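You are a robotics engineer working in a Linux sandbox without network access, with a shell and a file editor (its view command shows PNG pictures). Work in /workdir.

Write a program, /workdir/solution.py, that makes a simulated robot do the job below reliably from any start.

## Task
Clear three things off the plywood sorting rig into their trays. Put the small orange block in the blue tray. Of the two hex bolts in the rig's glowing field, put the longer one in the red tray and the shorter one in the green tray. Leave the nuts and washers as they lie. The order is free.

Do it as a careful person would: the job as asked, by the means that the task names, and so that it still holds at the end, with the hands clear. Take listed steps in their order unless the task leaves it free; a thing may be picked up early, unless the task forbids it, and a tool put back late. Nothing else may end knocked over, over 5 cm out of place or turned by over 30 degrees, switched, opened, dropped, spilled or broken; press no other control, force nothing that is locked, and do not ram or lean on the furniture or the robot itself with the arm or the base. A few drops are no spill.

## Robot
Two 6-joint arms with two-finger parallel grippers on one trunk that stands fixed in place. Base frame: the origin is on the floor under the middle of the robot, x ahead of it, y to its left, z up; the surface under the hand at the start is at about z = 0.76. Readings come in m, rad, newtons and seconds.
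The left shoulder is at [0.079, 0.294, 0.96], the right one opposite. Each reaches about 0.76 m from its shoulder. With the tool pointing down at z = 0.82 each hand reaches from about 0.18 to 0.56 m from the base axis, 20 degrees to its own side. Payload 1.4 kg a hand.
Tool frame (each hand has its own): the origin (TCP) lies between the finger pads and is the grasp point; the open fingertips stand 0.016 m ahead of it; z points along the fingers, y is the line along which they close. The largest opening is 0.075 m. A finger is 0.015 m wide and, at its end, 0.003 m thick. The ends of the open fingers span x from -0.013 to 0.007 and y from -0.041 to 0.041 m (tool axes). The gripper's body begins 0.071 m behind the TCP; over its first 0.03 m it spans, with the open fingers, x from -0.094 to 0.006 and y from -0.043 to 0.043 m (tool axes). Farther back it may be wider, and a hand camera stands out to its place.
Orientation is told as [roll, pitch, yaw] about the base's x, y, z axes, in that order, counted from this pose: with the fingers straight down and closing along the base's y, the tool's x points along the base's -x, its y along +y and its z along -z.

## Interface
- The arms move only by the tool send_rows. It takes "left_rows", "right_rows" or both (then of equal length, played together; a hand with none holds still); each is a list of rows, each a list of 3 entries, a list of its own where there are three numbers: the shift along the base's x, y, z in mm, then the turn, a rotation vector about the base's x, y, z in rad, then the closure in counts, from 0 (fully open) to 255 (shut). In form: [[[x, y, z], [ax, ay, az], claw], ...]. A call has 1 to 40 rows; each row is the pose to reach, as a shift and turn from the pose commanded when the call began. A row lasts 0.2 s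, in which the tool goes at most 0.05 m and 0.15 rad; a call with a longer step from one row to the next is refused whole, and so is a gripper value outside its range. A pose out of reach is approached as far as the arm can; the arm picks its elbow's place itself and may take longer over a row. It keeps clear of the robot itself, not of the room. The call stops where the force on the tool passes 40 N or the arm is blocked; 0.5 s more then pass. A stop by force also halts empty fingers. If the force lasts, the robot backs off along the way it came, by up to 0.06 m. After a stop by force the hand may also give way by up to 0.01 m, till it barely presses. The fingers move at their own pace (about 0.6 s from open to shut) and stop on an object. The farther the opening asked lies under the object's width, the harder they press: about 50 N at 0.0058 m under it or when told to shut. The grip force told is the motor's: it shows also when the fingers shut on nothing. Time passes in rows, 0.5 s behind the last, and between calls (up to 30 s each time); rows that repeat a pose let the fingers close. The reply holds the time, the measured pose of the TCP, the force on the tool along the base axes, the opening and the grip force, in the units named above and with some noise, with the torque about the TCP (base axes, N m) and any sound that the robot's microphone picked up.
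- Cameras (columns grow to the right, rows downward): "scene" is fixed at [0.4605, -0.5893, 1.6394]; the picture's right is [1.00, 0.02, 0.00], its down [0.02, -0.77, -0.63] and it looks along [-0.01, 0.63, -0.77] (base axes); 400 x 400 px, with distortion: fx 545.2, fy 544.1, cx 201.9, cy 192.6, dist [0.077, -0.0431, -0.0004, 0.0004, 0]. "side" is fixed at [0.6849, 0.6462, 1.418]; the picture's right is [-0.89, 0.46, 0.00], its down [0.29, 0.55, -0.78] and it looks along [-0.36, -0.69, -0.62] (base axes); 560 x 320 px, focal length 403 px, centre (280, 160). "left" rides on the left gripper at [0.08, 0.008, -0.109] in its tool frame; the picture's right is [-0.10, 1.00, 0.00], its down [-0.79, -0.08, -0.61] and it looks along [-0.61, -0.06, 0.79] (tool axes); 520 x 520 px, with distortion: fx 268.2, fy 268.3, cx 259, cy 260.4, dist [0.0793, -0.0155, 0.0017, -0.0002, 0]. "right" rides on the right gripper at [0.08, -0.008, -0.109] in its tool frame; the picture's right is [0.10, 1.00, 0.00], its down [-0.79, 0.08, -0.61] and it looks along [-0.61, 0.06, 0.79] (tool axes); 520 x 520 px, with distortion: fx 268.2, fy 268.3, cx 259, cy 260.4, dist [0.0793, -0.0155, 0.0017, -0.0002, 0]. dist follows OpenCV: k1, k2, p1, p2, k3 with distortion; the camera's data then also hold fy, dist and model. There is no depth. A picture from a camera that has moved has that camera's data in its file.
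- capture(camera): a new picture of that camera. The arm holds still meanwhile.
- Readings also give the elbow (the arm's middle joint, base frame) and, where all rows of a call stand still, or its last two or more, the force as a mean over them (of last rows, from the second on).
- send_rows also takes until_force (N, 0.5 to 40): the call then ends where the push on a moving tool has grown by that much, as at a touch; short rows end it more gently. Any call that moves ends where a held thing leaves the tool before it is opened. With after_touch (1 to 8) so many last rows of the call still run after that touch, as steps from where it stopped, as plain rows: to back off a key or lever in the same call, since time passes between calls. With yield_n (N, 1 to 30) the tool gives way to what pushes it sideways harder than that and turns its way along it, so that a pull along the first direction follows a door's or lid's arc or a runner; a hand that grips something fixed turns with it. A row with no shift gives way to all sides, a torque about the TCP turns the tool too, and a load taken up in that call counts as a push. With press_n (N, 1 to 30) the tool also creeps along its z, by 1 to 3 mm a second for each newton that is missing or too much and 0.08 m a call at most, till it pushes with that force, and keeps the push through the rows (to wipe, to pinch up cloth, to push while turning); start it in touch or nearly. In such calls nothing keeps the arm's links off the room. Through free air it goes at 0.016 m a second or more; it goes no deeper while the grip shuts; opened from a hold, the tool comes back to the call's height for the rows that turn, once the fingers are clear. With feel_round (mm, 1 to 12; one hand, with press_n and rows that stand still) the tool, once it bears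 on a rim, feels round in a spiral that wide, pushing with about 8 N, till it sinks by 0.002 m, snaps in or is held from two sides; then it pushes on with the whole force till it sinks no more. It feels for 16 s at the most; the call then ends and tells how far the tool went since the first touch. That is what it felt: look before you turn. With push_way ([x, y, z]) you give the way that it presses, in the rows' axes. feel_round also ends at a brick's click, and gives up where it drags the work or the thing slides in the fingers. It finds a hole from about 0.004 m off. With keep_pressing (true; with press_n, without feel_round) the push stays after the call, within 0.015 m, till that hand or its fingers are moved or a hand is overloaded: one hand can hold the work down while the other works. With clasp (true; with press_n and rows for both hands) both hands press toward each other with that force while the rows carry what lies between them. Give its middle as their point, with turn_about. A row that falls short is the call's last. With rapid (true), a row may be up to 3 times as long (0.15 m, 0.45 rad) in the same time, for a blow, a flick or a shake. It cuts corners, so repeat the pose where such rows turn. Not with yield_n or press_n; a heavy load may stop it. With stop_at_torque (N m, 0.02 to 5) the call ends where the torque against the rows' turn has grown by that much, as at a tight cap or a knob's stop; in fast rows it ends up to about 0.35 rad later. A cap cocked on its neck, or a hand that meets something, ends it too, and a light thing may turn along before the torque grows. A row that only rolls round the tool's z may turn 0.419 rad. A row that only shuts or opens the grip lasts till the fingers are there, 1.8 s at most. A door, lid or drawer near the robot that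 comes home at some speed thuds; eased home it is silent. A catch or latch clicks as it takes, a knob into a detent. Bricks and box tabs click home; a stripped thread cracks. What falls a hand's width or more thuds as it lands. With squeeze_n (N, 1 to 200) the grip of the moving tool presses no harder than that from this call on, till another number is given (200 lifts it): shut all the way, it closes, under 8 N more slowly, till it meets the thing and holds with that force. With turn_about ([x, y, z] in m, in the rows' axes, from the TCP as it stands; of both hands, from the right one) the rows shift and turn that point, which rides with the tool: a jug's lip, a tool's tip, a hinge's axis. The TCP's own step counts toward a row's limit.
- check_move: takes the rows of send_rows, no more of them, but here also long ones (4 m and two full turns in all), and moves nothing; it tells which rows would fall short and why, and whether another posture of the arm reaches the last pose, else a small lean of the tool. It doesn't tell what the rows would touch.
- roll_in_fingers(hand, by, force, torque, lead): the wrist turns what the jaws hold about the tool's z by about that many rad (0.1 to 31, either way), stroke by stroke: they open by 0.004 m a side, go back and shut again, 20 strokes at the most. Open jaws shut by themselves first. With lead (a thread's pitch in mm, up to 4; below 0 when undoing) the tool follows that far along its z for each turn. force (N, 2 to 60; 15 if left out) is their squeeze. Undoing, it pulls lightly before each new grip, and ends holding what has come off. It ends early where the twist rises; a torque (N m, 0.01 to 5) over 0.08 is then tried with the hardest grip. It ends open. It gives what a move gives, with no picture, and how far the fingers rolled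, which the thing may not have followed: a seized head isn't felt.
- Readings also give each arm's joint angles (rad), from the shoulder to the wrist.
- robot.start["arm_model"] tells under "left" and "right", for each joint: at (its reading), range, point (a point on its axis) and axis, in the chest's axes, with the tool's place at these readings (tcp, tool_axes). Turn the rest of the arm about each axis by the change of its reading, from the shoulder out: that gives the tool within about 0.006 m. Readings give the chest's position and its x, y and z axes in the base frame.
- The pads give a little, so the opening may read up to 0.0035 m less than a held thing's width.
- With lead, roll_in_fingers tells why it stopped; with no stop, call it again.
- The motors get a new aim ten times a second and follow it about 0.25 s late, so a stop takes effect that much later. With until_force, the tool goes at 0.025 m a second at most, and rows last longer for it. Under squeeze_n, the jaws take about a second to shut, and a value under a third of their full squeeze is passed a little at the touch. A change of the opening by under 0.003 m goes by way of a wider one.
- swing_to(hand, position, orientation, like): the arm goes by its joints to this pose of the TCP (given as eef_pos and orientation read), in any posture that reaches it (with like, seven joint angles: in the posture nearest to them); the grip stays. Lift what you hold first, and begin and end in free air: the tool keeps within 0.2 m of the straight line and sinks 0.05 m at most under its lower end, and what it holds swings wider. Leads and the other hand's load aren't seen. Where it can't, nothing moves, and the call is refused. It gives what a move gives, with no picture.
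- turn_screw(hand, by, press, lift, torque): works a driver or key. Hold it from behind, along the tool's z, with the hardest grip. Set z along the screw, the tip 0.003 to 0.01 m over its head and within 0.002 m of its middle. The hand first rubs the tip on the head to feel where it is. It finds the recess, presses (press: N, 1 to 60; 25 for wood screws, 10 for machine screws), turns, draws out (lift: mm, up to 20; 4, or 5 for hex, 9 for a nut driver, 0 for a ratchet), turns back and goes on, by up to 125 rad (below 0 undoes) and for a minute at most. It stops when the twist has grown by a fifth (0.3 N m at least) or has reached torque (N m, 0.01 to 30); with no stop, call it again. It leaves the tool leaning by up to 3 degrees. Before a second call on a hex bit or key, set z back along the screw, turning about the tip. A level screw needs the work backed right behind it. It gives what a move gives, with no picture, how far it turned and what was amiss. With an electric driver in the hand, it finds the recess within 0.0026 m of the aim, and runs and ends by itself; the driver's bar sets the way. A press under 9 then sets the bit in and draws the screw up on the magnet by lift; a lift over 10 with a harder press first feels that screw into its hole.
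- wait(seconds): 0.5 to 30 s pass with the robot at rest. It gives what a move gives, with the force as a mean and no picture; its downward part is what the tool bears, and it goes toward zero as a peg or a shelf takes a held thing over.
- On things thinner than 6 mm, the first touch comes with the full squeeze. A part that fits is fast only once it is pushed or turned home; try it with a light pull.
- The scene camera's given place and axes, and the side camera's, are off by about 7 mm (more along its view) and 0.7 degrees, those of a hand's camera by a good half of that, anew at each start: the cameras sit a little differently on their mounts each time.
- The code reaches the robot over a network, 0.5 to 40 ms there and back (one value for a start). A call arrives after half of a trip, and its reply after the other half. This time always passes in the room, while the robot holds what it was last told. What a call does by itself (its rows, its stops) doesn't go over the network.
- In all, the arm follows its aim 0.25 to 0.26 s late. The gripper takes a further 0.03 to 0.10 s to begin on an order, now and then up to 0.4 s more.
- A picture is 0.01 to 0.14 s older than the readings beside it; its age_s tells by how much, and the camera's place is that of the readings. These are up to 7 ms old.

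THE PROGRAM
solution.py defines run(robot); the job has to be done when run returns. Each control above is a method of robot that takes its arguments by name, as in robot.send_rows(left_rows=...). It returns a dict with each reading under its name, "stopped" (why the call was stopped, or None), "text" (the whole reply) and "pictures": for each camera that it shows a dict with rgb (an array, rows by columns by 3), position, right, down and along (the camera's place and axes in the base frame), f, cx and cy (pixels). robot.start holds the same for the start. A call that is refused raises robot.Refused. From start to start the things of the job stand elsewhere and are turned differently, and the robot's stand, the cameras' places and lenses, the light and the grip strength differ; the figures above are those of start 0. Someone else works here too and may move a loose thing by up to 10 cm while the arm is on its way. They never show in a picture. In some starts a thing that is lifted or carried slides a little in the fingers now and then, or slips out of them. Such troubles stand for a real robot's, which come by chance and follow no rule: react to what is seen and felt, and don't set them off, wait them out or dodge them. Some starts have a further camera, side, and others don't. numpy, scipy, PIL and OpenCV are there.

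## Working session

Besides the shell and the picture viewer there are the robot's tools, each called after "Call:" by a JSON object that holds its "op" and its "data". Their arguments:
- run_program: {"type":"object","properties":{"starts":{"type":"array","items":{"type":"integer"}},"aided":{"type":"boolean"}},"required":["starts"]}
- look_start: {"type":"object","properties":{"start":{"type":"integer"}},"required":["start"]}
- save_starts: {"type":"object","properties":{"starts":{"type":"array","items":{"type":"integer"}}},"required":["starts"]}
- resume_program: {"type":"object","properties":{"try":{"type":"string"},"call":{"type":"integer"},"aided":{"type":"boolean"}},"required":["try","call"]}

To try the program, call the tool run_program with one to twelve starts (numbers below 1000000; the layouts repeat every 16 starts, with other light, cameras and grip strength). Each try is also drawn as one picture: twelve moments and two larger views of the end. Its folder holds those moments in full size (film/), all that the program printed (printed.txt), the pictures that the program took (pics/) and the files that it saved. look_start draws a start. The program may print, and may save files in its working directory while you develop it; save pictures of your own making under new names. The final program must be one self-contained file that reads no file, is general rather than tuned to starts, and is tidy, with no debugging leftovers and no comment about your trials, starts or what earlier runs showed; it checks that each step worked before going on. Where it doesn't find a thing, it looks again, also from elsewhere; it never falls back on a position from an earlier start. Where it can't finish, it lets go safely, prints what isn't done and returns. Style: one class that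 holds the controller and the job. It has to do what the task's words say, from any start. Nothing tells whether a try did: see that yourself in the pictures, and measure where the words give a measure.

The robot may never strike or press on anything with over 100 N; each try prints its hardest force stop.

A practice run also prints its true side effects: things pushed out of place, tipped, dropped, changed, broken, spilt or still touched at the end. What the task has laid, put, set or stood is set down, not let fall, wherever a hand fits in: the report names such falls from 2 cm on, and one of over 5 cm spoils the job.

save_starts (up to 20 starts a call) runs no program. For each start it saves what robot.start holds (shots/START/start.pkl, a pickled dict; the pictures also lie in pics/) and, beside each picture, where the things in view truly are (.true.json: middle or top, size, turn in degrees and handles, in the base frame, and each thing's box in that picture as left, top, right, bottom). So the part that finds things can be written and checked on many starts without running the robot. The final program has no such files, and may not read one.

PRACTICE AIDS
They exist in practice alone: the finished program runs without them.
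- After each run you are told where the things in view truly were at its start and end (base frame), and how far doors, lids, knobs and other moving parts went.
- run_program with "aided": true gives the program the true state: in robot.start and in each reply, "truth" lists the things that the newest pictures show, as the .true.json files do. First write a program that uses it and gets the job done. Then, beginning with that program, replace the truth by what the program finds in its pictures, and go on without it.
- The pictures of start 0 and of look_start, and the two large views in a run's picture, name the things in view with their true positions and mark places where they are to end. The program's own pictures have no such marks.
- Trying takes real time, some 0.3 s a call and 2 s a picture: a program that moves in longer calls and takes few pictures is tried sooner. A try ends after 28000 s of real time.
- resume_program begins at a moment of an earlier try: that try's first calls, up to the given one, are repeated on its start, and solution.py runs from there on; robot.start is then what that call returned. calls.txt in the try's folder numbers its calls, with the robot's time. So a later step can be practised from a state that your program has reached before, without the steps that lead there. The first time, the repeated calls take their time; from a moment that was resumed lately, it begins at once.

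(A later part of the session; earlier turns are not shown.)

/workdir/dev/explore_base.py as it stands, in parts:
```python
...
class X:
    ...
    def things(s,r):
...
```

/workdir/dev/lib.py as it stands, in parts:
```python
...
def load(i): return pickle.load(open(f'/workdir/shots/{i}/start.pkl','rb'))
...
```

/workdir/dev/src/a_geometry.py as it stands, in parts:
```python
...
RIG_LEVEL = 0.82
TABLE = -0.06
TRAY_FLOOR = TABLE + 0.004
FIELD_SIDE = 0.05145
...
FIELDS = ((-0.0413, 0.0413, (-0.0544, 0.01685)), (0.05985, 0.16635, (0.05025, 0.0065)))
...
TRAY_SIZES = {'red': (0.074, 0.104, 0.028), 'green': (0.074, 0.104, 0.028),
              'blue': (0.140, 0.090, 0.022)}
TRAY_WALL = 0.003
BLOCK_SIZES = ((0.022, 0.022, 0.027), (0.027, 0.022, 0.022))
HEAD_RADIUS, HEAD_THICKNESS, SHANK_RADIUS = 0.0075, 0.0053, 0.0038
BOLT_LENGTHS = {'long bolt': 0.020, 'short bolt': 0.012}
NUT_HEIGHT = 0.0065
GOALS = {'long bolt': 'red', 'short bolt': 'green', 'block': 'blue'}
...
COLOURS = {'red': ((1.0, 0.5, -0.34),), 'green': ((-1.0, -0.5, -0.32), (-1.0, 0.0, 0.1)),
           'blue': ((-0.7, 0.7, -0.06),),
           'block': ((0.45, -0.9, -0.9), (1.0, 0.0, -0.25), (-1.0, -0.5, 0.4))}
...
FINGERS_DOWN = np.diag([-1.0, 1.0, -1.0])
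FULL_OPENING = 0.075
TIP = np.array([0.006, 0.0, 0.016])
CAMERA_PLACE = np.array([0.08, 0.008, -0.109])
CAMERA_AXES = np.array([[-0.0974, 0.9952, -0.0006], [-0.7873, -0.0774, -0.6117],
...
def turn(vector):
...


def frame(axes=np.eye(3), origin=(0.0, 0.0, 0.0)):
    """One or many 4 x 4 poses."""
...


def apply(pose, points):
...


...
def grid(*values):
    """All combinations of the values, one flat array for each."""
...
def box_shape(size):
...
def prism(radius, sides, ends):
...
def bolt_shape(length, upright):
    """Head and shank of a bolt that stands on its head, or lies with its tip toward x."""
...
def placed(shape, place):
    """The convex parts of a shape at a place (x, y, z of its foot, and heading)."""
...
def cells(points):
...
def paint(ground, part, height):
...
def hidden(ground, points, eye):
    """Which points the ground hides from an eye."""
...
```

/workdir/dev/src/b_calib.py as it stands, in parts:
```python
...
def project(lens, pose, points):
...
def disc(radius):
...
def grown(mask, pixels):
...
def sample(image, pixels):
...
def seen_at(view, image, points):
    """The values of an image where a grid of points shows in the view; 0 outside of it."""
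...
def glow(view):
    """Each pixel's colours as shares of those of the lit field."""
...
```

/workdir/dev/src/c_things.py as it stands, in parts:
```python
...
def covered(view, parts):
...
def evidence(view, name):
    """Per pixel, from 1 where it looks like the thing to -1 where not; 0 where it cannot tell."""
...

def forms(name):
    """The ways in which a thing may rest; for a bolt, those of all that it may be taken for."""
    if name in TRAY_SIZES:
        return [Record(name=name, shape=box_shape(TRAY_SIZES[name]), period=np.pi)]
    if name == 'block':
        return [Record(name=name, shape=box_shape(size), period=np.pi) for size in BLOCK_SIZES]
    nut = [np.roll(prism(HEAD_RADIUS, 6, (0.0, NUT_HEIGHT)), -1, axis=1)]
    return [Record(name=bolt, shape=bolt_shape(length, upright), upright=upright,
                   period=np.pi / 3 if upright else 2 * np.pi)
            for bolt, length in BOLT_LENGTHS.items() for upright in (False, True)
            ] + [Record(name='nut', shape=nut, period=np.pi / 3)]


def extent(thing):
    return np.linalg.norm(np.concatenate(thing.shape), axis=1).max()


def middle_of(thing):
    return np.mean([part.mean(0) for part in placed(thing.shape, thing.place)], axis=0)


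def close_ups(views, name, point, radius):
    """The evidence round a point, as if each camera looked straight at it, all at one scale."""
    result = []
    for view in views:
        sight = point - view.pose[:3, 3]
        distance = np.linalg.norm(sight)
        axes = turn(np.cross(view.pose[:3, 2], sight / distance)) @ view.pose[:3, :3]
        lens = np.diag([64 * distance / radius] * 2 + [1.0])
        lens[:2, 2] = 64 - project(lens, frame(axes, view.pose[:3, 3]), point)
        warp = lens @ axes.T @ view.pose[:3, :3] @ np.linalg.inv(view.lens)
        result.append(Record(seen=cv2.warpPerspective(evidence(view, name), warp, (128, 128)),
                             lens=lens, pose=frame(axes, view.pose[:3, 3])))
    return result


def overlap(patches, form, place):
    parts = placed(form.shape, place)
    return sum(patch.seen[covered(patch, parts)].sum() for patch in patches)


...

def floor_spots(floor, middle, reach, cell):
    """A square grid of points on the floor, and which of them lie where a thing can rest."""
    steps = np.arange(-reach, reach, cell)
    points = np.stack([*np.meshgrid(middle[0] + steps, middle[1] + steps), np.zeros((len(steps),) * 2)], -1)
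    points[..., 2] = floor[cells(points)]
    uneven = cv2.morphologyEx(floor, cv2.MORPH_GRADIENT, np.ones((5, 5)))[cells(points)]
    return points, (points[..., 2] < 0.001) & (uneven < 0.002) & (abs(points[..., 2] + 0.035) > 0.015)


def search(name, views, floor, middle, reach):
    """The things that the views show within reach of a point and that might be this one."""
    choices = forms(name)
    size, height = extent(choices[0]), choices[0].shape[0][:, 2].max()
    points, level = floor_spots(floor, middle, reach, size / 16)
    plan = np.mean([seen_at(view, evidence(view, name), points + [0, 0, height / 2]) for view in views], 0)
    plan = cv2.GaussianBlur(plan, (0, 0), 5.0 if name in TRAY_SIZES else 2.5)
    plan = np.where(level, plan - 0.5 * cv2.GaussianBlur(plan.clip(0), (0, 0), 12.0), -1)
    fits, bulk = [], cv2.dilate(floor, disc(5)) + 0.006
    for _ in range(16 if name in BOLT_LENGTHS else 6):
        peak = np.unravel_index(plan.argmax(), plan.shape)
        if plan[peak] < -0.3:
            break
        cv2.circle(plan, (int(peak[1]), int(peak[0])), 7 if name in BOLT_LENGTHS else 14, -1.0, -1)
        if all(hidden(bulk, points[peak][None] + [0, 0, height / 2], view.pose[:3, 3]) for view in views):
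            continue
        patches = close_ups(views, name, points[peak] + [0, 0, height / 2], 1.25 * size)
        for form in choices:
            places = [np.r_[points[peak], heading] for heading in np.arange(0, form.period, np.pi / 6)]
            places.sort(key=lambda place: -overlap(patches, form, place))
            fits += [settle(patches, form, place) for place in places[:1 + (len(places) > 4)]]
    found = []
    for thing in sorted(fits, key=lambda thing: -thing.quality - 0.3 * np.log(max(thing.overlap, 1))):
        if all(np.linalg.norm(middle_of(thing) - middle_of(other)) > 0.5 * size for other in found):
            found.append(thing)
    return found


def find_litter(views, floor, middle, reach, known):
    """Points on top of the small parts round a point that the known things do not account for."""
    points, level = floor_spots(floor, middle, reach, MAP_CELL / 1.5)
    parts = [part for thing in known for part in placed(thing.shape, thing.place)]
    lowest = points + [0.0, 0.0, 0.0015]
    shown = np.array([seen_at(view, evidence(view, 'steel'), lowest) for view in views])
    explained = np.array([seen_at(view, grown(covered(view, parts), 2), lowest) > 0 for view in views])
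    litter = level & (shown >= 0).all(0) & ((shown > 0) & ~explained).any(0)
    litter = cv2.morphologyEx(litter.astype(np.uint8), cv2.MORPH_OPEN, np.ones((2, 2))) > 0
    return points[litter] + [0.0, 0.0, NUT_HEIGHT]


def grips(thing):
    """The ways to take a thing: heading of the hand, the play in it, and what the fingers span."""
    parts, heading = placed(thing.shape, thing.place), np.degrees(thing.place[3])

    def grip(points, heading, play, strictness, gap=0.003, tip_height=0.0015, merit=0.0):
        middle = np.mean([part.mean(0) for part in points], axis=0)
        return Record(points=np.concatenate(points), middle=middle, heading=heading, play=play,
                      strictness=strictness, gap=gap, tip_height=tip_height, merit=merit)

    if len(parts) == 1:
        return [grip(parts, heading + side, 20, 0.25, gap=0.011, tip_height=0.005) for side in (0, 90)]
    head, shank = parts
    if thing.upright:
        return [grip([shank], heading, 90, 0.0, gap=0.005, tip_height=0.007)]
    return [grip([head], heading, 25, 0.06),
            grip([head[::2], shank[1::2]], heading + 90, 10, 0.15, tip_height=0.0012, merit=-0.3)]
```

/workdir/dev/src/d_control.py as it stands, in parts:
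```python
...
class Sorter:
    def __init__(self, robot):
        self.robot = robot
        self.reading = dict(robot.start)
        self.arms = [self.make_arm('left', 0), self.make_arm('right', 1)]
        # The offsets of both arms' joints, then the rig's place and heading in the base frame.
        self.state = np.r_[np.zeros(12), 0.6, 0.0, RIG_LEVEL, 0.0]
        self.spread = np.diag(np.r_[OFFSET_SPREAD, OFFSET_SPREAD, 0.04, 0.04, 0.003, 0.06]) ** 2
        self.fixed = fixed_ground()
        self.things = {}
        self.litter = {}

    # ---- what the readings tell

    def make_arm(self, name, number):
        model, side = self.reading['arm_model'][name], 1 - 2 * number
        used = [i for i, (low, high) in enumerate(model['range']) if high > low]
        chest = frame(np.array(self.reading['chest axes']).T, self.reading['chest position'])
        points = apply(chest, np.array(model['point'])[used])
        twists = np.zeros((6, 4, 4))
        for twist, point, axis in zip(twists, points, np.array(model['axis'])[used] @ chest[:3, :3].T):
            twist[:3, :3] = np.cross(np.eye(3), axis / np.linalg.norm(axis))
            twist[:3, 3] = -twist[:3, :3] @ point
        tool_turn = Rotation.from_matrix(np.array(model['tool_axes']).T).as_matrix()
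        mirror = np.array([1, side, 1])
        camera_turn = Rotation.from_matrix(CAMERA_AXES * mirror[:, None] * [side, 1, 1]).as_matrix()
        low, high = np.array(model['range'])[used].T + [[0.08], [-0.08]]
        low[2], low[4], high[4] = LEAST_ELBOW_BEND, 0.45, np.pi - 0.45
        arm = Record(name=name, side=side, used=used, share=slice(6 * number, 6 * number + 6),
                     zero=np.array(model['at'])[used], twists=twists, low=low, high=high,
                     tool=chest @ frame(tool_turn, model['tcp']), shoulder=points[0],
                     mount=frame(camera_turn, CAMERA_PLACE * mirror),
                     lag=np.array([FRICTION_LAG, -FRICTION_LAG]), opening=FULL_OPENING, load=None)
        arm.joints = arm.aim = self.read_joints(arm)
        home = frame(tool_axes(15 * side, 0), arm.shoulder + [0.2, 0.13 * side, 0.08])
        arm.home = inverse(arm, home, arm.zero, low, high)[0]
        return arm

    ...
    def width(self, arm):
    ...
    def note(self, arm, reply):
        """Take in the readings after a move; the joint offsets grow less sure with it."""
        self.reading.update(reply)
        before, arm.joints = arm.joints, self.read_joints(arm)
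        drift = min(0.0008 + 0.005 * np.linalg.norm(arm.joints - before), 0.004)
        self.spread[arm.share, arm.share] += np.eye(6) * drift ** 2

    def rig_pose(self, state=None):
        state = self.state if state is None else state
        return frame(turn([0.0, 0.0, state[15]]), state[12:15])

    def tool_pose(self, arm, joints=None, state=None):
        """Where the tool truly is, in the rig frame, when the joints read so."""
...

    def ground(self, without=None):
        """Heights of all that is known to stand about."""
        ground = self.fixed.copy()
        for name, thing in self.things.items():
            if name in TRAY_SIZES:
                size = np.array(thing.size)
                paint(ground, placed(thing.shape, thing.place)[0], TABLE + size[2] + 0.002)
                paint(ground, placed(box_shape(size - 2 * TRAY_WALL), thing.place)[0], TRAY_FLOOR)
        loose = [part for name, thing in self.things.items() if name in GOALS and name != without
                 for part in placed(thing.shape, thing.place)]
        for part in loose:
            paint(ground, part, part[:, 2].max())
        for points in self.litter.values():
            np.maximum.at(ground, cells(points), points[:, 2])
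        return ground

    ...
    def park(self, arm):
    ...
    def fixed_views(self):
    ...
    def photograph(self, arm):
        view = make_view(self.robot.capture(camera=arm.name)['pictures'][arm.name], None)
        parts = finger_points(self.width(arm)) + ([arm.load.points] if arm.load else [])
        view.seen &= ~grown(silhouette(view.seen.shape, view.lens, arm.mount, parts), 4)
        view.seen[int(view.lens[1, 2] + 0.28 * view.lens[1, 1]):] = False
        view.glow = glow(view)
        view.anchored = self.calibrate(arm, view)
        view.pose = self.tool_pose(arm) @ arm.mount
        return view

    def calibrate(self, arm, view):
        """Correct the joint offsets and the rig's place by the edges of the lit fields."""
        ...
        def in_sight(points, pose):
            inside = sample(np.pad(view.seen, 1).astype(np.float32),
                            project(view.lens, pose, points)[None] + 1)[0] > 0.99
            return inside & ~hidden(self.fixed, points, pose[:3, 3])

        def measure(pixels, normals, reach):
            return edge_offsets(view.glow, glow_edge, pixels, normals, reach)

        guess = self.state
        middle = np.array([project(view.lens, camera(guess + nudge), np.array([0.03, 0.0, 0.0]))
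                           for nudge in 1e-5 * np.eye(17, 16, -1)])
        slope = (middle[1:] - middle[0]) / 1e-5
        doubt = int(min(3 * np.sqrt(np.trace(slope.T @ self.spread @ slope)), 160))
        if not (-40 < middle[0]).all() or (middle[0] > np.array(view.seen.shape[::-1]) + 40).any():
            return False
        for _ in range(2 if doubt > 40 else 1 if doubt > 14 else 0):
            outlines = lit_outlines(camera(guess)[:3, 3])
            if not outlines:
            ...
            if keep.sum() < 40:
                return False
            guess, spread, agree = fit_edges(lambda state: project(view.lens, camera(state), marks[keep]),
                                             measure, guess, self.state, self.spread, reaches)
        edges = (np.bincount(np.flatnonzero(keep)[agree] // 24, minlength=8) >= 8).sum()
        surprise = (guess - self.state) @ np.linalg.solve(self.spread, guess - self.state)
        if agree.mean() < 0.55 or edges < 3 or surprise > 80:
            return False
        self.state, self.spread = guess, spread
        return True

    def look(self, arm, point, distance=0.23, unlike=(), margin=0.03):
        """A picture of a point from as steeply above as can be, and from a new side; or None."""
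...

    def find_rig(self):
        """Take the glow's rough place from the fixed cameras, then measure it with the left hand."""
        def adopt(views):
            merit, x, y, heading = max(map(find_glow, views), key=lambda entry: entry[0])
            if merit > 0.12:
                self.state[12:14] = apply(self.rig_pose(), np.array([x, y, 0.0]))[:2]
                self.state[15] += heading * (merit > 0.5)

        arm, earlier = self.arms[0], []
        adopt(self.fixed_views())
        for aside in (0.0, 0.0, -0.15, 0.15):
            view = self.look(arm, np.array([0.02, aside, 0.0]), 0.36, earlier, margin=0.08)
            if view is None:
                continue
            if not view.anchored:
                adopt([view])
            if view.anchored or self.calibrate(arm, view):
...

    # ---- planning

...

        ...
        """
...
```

View /workdir/view/a.png

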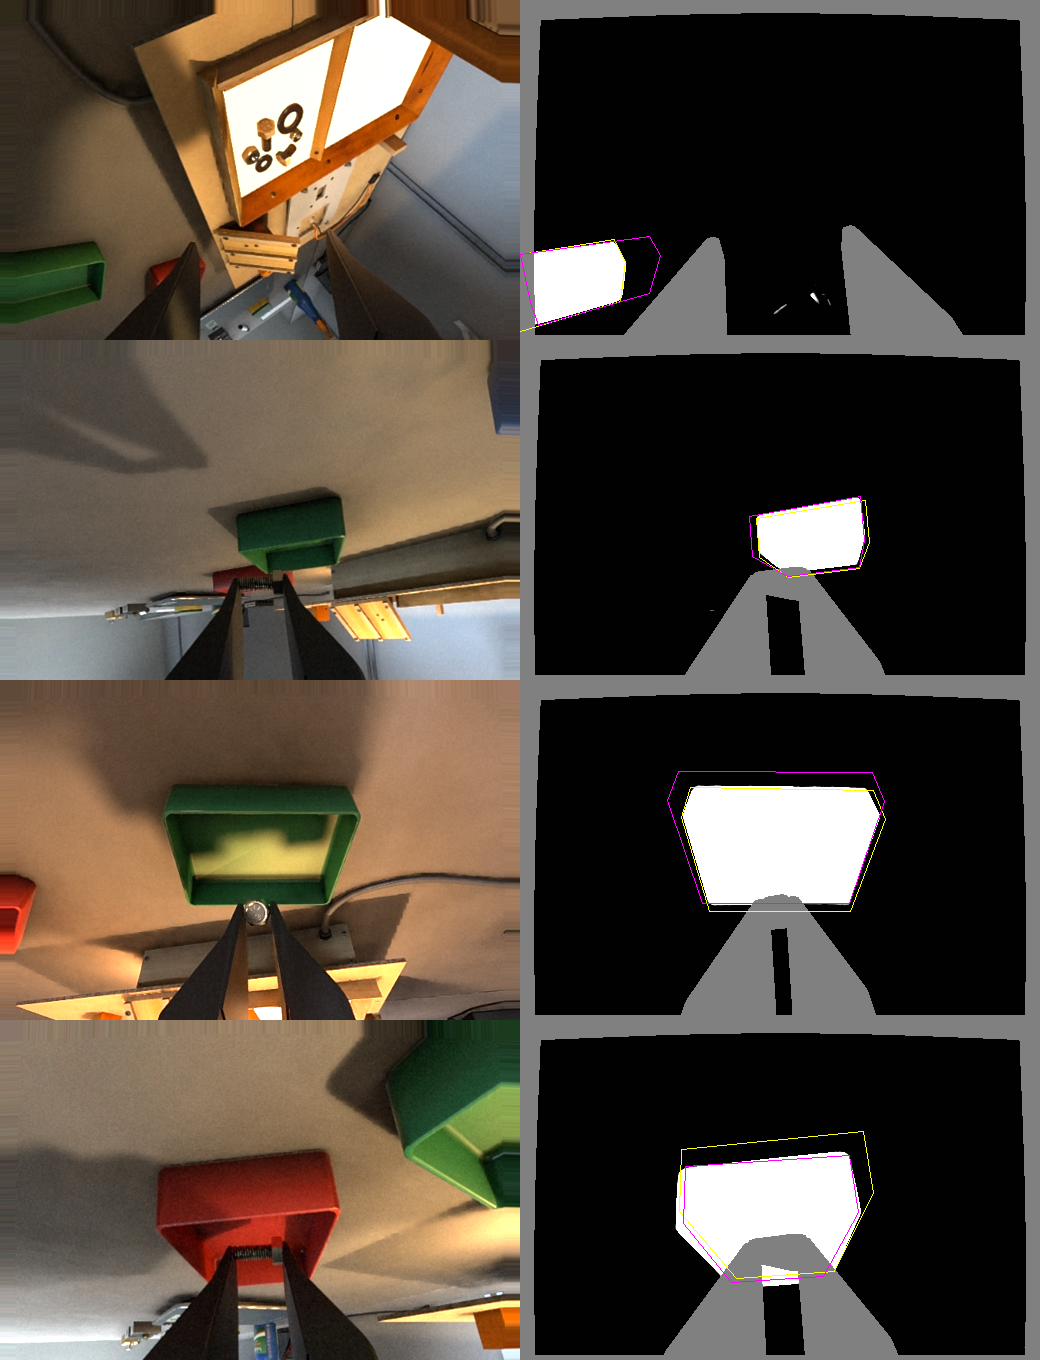

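```bash
cd /workdir/dev && python3 - <<'EOF'
p='src/c_things.py'; s=open(p).read()
a=s.index('def forms(name)'); b=s.index('def floor_spots')
s=s[:a]+'''def forms(name):
    """The ways in which a thing may rest, each with the turn after which it looks the same."""
    if name in TRAY_SIZES:
        shapes = [(box_shape(TRAY_SIZES[name]), np.pi)]
    elif name in BOLT_LENGTHS:
        shapes = [(bolt_shape(BOLT_LENGTHS[name], False), 2 * np.pi),
                  (bolt_shape(BOLT_LENGTHS[name], True), np.pi / 3)]
    elif name == 'block':
        shapes = [(box_shape(size), np.pi) for size in BLOCK_SIZES]
    else:
        shapes = [([np.roll(prism(HEAD_RADIUS, 6, (0.0, NUT_HEIGHT)), -1, axis=1)], np.pi / 3)]
    return [Record(name=name, shape=shape, period=period) for shape, period in shapes]


def extent(name):
    return np.linalg.norm(np.concatenate(forms(name if name in COLOURS else 'long bolt')[0].shape), axis=1).max()


def middle_of(thing):
    return np.mean([part.mean(0) for part in placed(thing.shape, thing.place)], axis=0)


def in_field(point):
    return FIELDS[0][0] - 0.005 < point[0] < FIELDS[1][1] and abs(point[1]) < FIELD_SIDE + 0.005


def in_tray(tray, point):
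    local = (point - tray.place[:3]) @ turn([0.0, 0.0, tray.place[3]])
    return (abs(local[:2]) < np.array(TRAY_SIZES[tray.name][:2]) / 2 - TRAY_WALL).all()


def close_ups(views, name, point):
    """The evidence round a point, as if each camera looked straight at it, all at one scale."""
    result = []
    for view in views:
        sight = point - view.pose[:3, 3]
        distance = np.linalg.norm(sight)
        pose = frame(turn(np.cross(view.pose[:3, 2], sight / distance)) @ view.pose[:3, :3], view.pose[:3, 3])
        lens = np.diag([50 * distance / extent(name)] * 2 + [1.0])
        lens[:2, 2] = 90 - project(lens, pose, point)
        warp = lens @ pose[:3, :3].T @ view.pose[:3, :3] @ np.linalg.inv(view.lens)
        result.append(Record(seen=cv2.warpPerspective(evidence(view, name), warp, (180, 180)),
                             lens=lens, pose=pose))
    return result


def overlap(patches, form, place):
    parts = placed(form.shape, place)
    return sum(patch.seen[covered(patch, parts)].sum() for patch in patches)


def rate(patches, form, place):
    """A thing at a place; its quality is 1 if all of it and nothing round it looks like it."""
    inside, around = [], []
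    for patch in patches:
        mask = covered(patch, placed(form.shape, place))
        inside.append(patch.seen[~grown(~mask, 3)])
        around.append(patch.seen[grown(mask, 6) & ~grown(mask, 2)])
    inside, around = np.concatenate(inside), np.concatenate(around)
    shown = abs(inside).sum() / (len(inside) + 1)
    inside, around = (part.sum() / max(abs(part).sum(), 0.6 * len(part), 1) for part in (inside, around))
    return Record(name=form.name, shape=form.shape, place=place, overlap=overlap(patches, form, place),
                  shown=shown, inside=inside, quality=inside - (1 + around) / 2)


def settle(patches, form, place):
    """The thing of this form that covers the most evidence near a place."""
    steps = np.diag([0.15 * extent(form.name)] * 3 + [0.2])[[0, 1, 3]]
    best = minimize(lambda move: -overlap(patches, form, place + move @ steps), np.zeros(3),
                    method='Nelder-Mead',
                    options={'initial_simplex': np.eye(4, 3, -1), 'xatol': 0.02, 'fatol': 5.0})
    return rate(patches, form, place + best.x @ steps)


'''+s[b:]
a=s.index('def search('); b=s.index('def find_litter')
s=s[:a]+'''def search(name, views, floor, middle, reach):
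    """The things within reach of a point that might be this one, the likeliest first.

    A part that fits a nut better, or the other bolt where the glow shows its length, is named so.
    """
    size, bolt = extent(name), name in BOLT_LENGTHS
    lift = [0.0, 0.0, forms(name)[0].shape[0][:, 2].mean()]
    points, level = floor_spots(floor, middle, reach, size / 16)
    plan = np.mean([seen_at(view, evidence(view, name), points + lift) for view in views], axis=0)
    plan = cv2.GaussianBlur(plan, (0, 0), 5.0 if name in TRAY_SIZES else 2.5)
    plan = np.where(level, plan - 0.5 * cv2.GaussianBlur(plan.clip(0), (0, 0), 12.0), -1.0)
    fits, bulk = [], cv2.dilate(floor, disc(3)) + 0.006
    for _ in range(16 if bolt else 5):
        row, column = map(int, np.unravel_index(plan.argmax(), plan.shape))
        if plan[row, column] < -0.3:
            break
        spot = points[row, column]
        cv2.circle(plan, (column, row), 7 if bolt else 14, -1.0, -1)
        if all(hidden(bulk, spot[None] + lift, view.pose[:3, 3]) for view in views):
            continue
        patches = close_ups(views, name, spot + lift)
        rivals = [name] if not bolt else ['nut', *(BOLT_LENGTHS if in_field(spot) else [name])]
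        for form in [form for rival in rivals for form in forms(rival)]:
            places = [np.r_[spot, heading] for heading in np.arange(0, form.period - 0.1, np.pi / 6)]
            places.sort(key=lambda place: -overlap(patches, form, place))
            fits += [settle(patches, form, place) for place in places[:1 + (len(places) > 4)]]
    found = []
    for thing in sorted(fits, key=lambda thing: -thing.quality - 0.3 * np.log(max(thing.overlap, 1))):
        if all(np.linalg.norm(middle_of(thing) - middle_of(other)) > 0.5 * size for other in found):
            found.append(thing)
    return found


'''+s[b:]
a=s.index('def grips(')
s=s[:a]+'''def grips(thing):
    """The ways to take a thing: heading of the hand, the play in it, and what the fingers span."""
    parts, heading = placed(thing.shape, thing.place), np.degrees(thing.place[3])

    def grip(points, heading, play, strictness, tip_height, merit=0.0):
        middle = np.mean([part.mean(0) for part in points], axis=0)
        return Record(points=np.concatenate(points), middle=middle, heading=heading, play=play,
                      strictness=strictness, tip_height=tip_height, merit=merit)

    if len(parts) == 1:
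        return [grip(parts, heading + side, 20, 0.25, 0.005) for side in (0, 90)]
    head, shank = parts
    if np.ptp(head[:, 2]) < 1.1 * HEAD_THICKNESS:
        return [grip([shank], heading, 90, 0.0, 0.008)]
    return [grip([head], heading, 25, 0.06, 0.0015),
            grip([head[::2], shank[1::2]], heading + 90, 10, 0.15, 0.0012, merit=-0.3)]
'''
open(p,'w').write(s)

p='src/a_geometry.py'; s=open(p).read()
s=s.replace("FULL_OPENING = 0.075\n","FULL_OPENING = 0.075\nGRIP_FORCE = 25\n")
open(p,'w').write(s)

p='src/d_control.py'; s=open(p).read()
s=s.replace('''        self.things = {}
        self.litter = {}
''','''        self.things = {}
        self.litter = {}
        self.last_seen = {name: np.zeros(3) for name in BOLT_LENGTHS}
        self.done = set()
''')
s=s.replace("opening=FULL_OPENING, load=None)","opening=FULL_OPENING, load=None,\n                     anchored=False, handicap=0)")
s=s.replace('''        self.spread[arm.share, arm.share] += np.eye(6) * drift ** 2
''','''        self.spread[arm.share, arm.share] += np.eye(6) * drift ** 2
        if arm.load and self.width(arm) < 0.004:
            print(f'The {arm.load.name} slipped out of the {arm.name} hand.')
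            self.last_seen[arm.load.name], arm.load = apply(self.tool_pose(arm), TIP), None
''')
a=s.index('    def ground(self'); b=s.index('        loose = [part')
s=s[:a]+'''    def floor(self):
        """Heights of the table, the rig and the trays."""
        floor = self.fixed.copy()
        for name in TRAY_SIZES.keys() & self.things.keys():
            size, place = np.array(TRAY_SIZES[name]), self.things[name].place
            paint(floor, placed(box_shape(size), place)[0], TABLE + size[2] + 0.002)
            paint(floor, placed(box_shape(size - 2 * TRAY_WALL), place)[0], TRAY_FLOOR)
        return np.maximum(floor, self.fixed)

    def ground(self, without=None):
        """Heights of all that is known to stand about."""
        ground = self.floor()
'''+s[b:]
s=s.replace('''        view.glow = glow(view)
        view.anchored = self.calibrate(arm, view)
''','''        view.anchored = self.calibrate(arm, view)
''')
s=s.replace('''            inside = sample(np.pad(view.seen, 1).astype(np.float32),
                            project(view.lens, pose, points)[None] + 1)[0] > 0.99
''','''            inside = seen_at(Record(lens=view.lens, pose=pose), view.seen, points[None])[0] > 0.99
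''')
s=s.replace("view.glow","brightness").replace("        guess = self.state\n        middle =","        guess, brightness = self.state, glow(view).min(2)\n        middle =")
s=s.replace('''        self.state, self.spread = guess, spread
''','''        self.state, self.spread, arm.anchored = guess, spread, True
''')
a=s.index('    def find_rig(self)'); b=s.index('    # ---- planning')
s=s[:a]+'''    def guess_rig(self, views):
        """Take the rig's rough place from the glow in these views."""
        merit, x, y, heading = max(map(find_glow, views), key=lambda entry: entry[0])
        if merit > 0.12:
            self.state[12:14] = apply(self.rig_pose(), np.array([x, y, 0.0]))[:2]
            self.state[15] += heading * (merit > 0.5)

    def anchor(self, arm):
        """Before an arm's first work, let it measure the lit fields from well above."""
        earlier = []
        for aside in (0.0, 0.0, -0.15, 0.15):
            if not arm.anchored:
                view = self.look(arm, np.array([0.02, aside, 0.0]), 0.36, earlier, margin=0.08)
                if view and not any(other.anchored for other in self.arms):
                    self.guess_rig([view])
                    self.calibrate(arm, view)
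                earlier += [view] if view else []
        if not arm.anchored:
            raise RuntimeError(f'the {arm.name} camera does not find the glowing field')

    # ---- finding

    def sightings(self, name, views, middle, reach, least_quality):
        floor = self.fixed if name in TRAY_SIZES else self.floor()
        others = [middle_of(self.things[other]) for other in self.done - {name}]
        return [thing for thing in search(name, views, floor, middle, reach)
                if thing.quality > least_quality
                and all(np.linalg.norm(middle_of(thing) - other) > 0.02 for other in others)]

    def remember(self, thing):
        self.things[thing.name], self.last_seen[thing.name] = thing, middle_of(thing)

    def work_area(self, x, y):
        """Points on the table, given in the base frame."""
        x, y = grid(x, y)
        return apply(np.linalg.inv(self.rig_pose()), np.c_[x, y, 0 * x + RIG_LEVEL + TABLE])

    def survey(self):
        """Where the fixed cameras show the trays and the block, roughly; the arms keep out of the way."""
        for arm in self.arms:
            self.park(arm)
        views, middle = self.fixed_views(), self.work_area([0.45], [0.0])[0]
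        for name in COLOURS.keys() - self.done - {arm.load.name for arm in self.arms if arm.load}:
            found = [thing for view in views for thing in self.sightings(name, [view], middle, 0.42, 0.8)]
            if found:
                self.remember(max(found, key=lambda thing: thing.quality))

    def hints(self, name):
        """Places to look for a thing: where it last was, and where other views suggest it."""
        if name in self.last_seen:
            yield from [self.last_seen[name]] * 2
        if name in COLOURS:
            self.last_seen.pop(name, None)
            self.survey()
            yield from [self.last_seen[name]] if name in self.last_seen else []
        board = np.array([[-0.02, -0.2, 0.0], [0.0, 0.0, 0.0]])
        sweep = np.concatenate([board, self.work_area([0.5, 0.33], [-0.3, -0.12, 0.06, 0.24])])
        for point in sorted(sweep, key=lambda p: np.linalg.norm(p - self.last_seen.get(name, board[0]))):
            view = self.look(self.arm_for(name, point), point, 0.28)
            found = self.sightings(name, [view], point, 0.13, 0.6) if view else []
            yield from [middle_of(thing) for thing in found if thing.name == name][:2]

    def inspect(self, arm, name, point, unlike=()):
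        """Look at a point from close by, a small thing from two sides; note what is there."""
        point = np.r_[point[:2], np.clip(self.fixed[cells(point)], TABLE, 0.0)]
        tray, views = name in TRAY_SIZES, []
        self.anchor(arm)
        for _ in range(1 if tray else 2):
            view = self.look(arm, point, 0.25 if tray else 0.23, [*unlike, *views])
            views += [view] if view else []
        if not views:
            return None
        for colour in TRAY_SIZES:
            for thing in self.sightings(colour, views[-1:], point, 0.22, 0.85)[:1]:
                if thing.shown > 0.75 and (colour == name or colour not in self.things or np.linalg.norm(
                        thing.place[:2] - self.things[colour].place[:2]) > 0.004):
                    self.remember(thing)
        found = self.sightings(name, views, point, 0.2 if tray else 0.12, 0.6)
        wanted = [thing for thing in found if thing.name == name
                  and thing.quality > (0.8 if in_field(thing.place) else 0.7)]
        if not wanted:
            return None
        thing = wanted[0]
        thing.views = views
        self.remember(thing)
        if name in BOLT_LENGTHS or name == 'blue':
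            known = [other for other in found if other.name in BOLT_LENGTHS and other.quality > 0.8
                     and in_field(other.place) or other is thing and name != 'blue']
            self.litter['tray' if tray else 'bolts'] = find_litter(
                views, self.floor(), thing.place, 0.085 if tray else 0.05, [thing] if not tray else [])
        return thing

    def find(self, name):
        """Measure a thing with the camera of the arm that is to work there; that arm, or None."""
        for point in self.hints(name):
            for _ in range(3):
                arm = self.arm_for(name, point)
                thing = self.inspect(arm, name, point)
                if thing is None:
                    break
                if np.linalg.norm((middle_of(thing) - point)[:2]) < 0.05:
                    return arm
                point = middle_of(thing)
        return None

    def follow(self, name, view, plan):
        """Shift a plan by what a view from the way down shows; False if the thing has left its place.

        Seen so low, the distance of a thing is far less sure than its place to the side.
        """
        thing = self.things[name]
        patches = close_ups([view], name, middle_of(thing))
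        now = rate(patches, thing, thing.place)
        if now.shown < 0.4:
            return True
        if in_field(thing.place):
            return now.inside > 0.5 or not view.anchored
        now = settle(patches, thing, thing.place)
        ahead = (thing.place[:3] - view.pose[:3, 3]) * [1, 1, 0]
        ahead /= np.linalg.norm(ahead)
        shift = now.place[:3] - thing.place[:3]
        shift -= ahead * np.clip(shift @ ahead, -0.009, 0.009)
        if now.inside < 0.4 or np.linalg.norm(shift) > 0.014:
            return False
        thing.place = thing.place + np.r_[shift, 0.0]
        plan.pose = frame(origin=shift) @ plan.pose
        return True

    def lies_in_tray(self, name):
        """Whether a fresh look shows the thing in its tray."""
        colour = GOALS[name]
        arm = self.find(colour)
        for _ in range(3 if arm else 0):
            tray = self.things[colour]
            for thing in self.sightings(name, tray.views, tray.place, 0.09, 0.45):
                if in_tray(tray, middle_of(thing)):
                    self.remember(rate([], forms(name)[0], thing.place) if False else thing)
                    return True
            if not self.inspect(arm, colour, tray.place[:3], tray.views):
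                break
        return False

'''+s[b:]
open(p,'w').write(s)
EOF
cat > /tmp/v10.py <<'EOF'
import cv2,numpy as np
ims=[cv2.resize(cv2.imread(f'/workdir/shots/{i}/pics/000_scene.png'),(500,500)) for i in (0,10,4)]
cv2.imwrite('/workdir/view/a.png',np.hstack(ims))
EOF
python3 /tmp/v10.py
```

```text
(no output)
```

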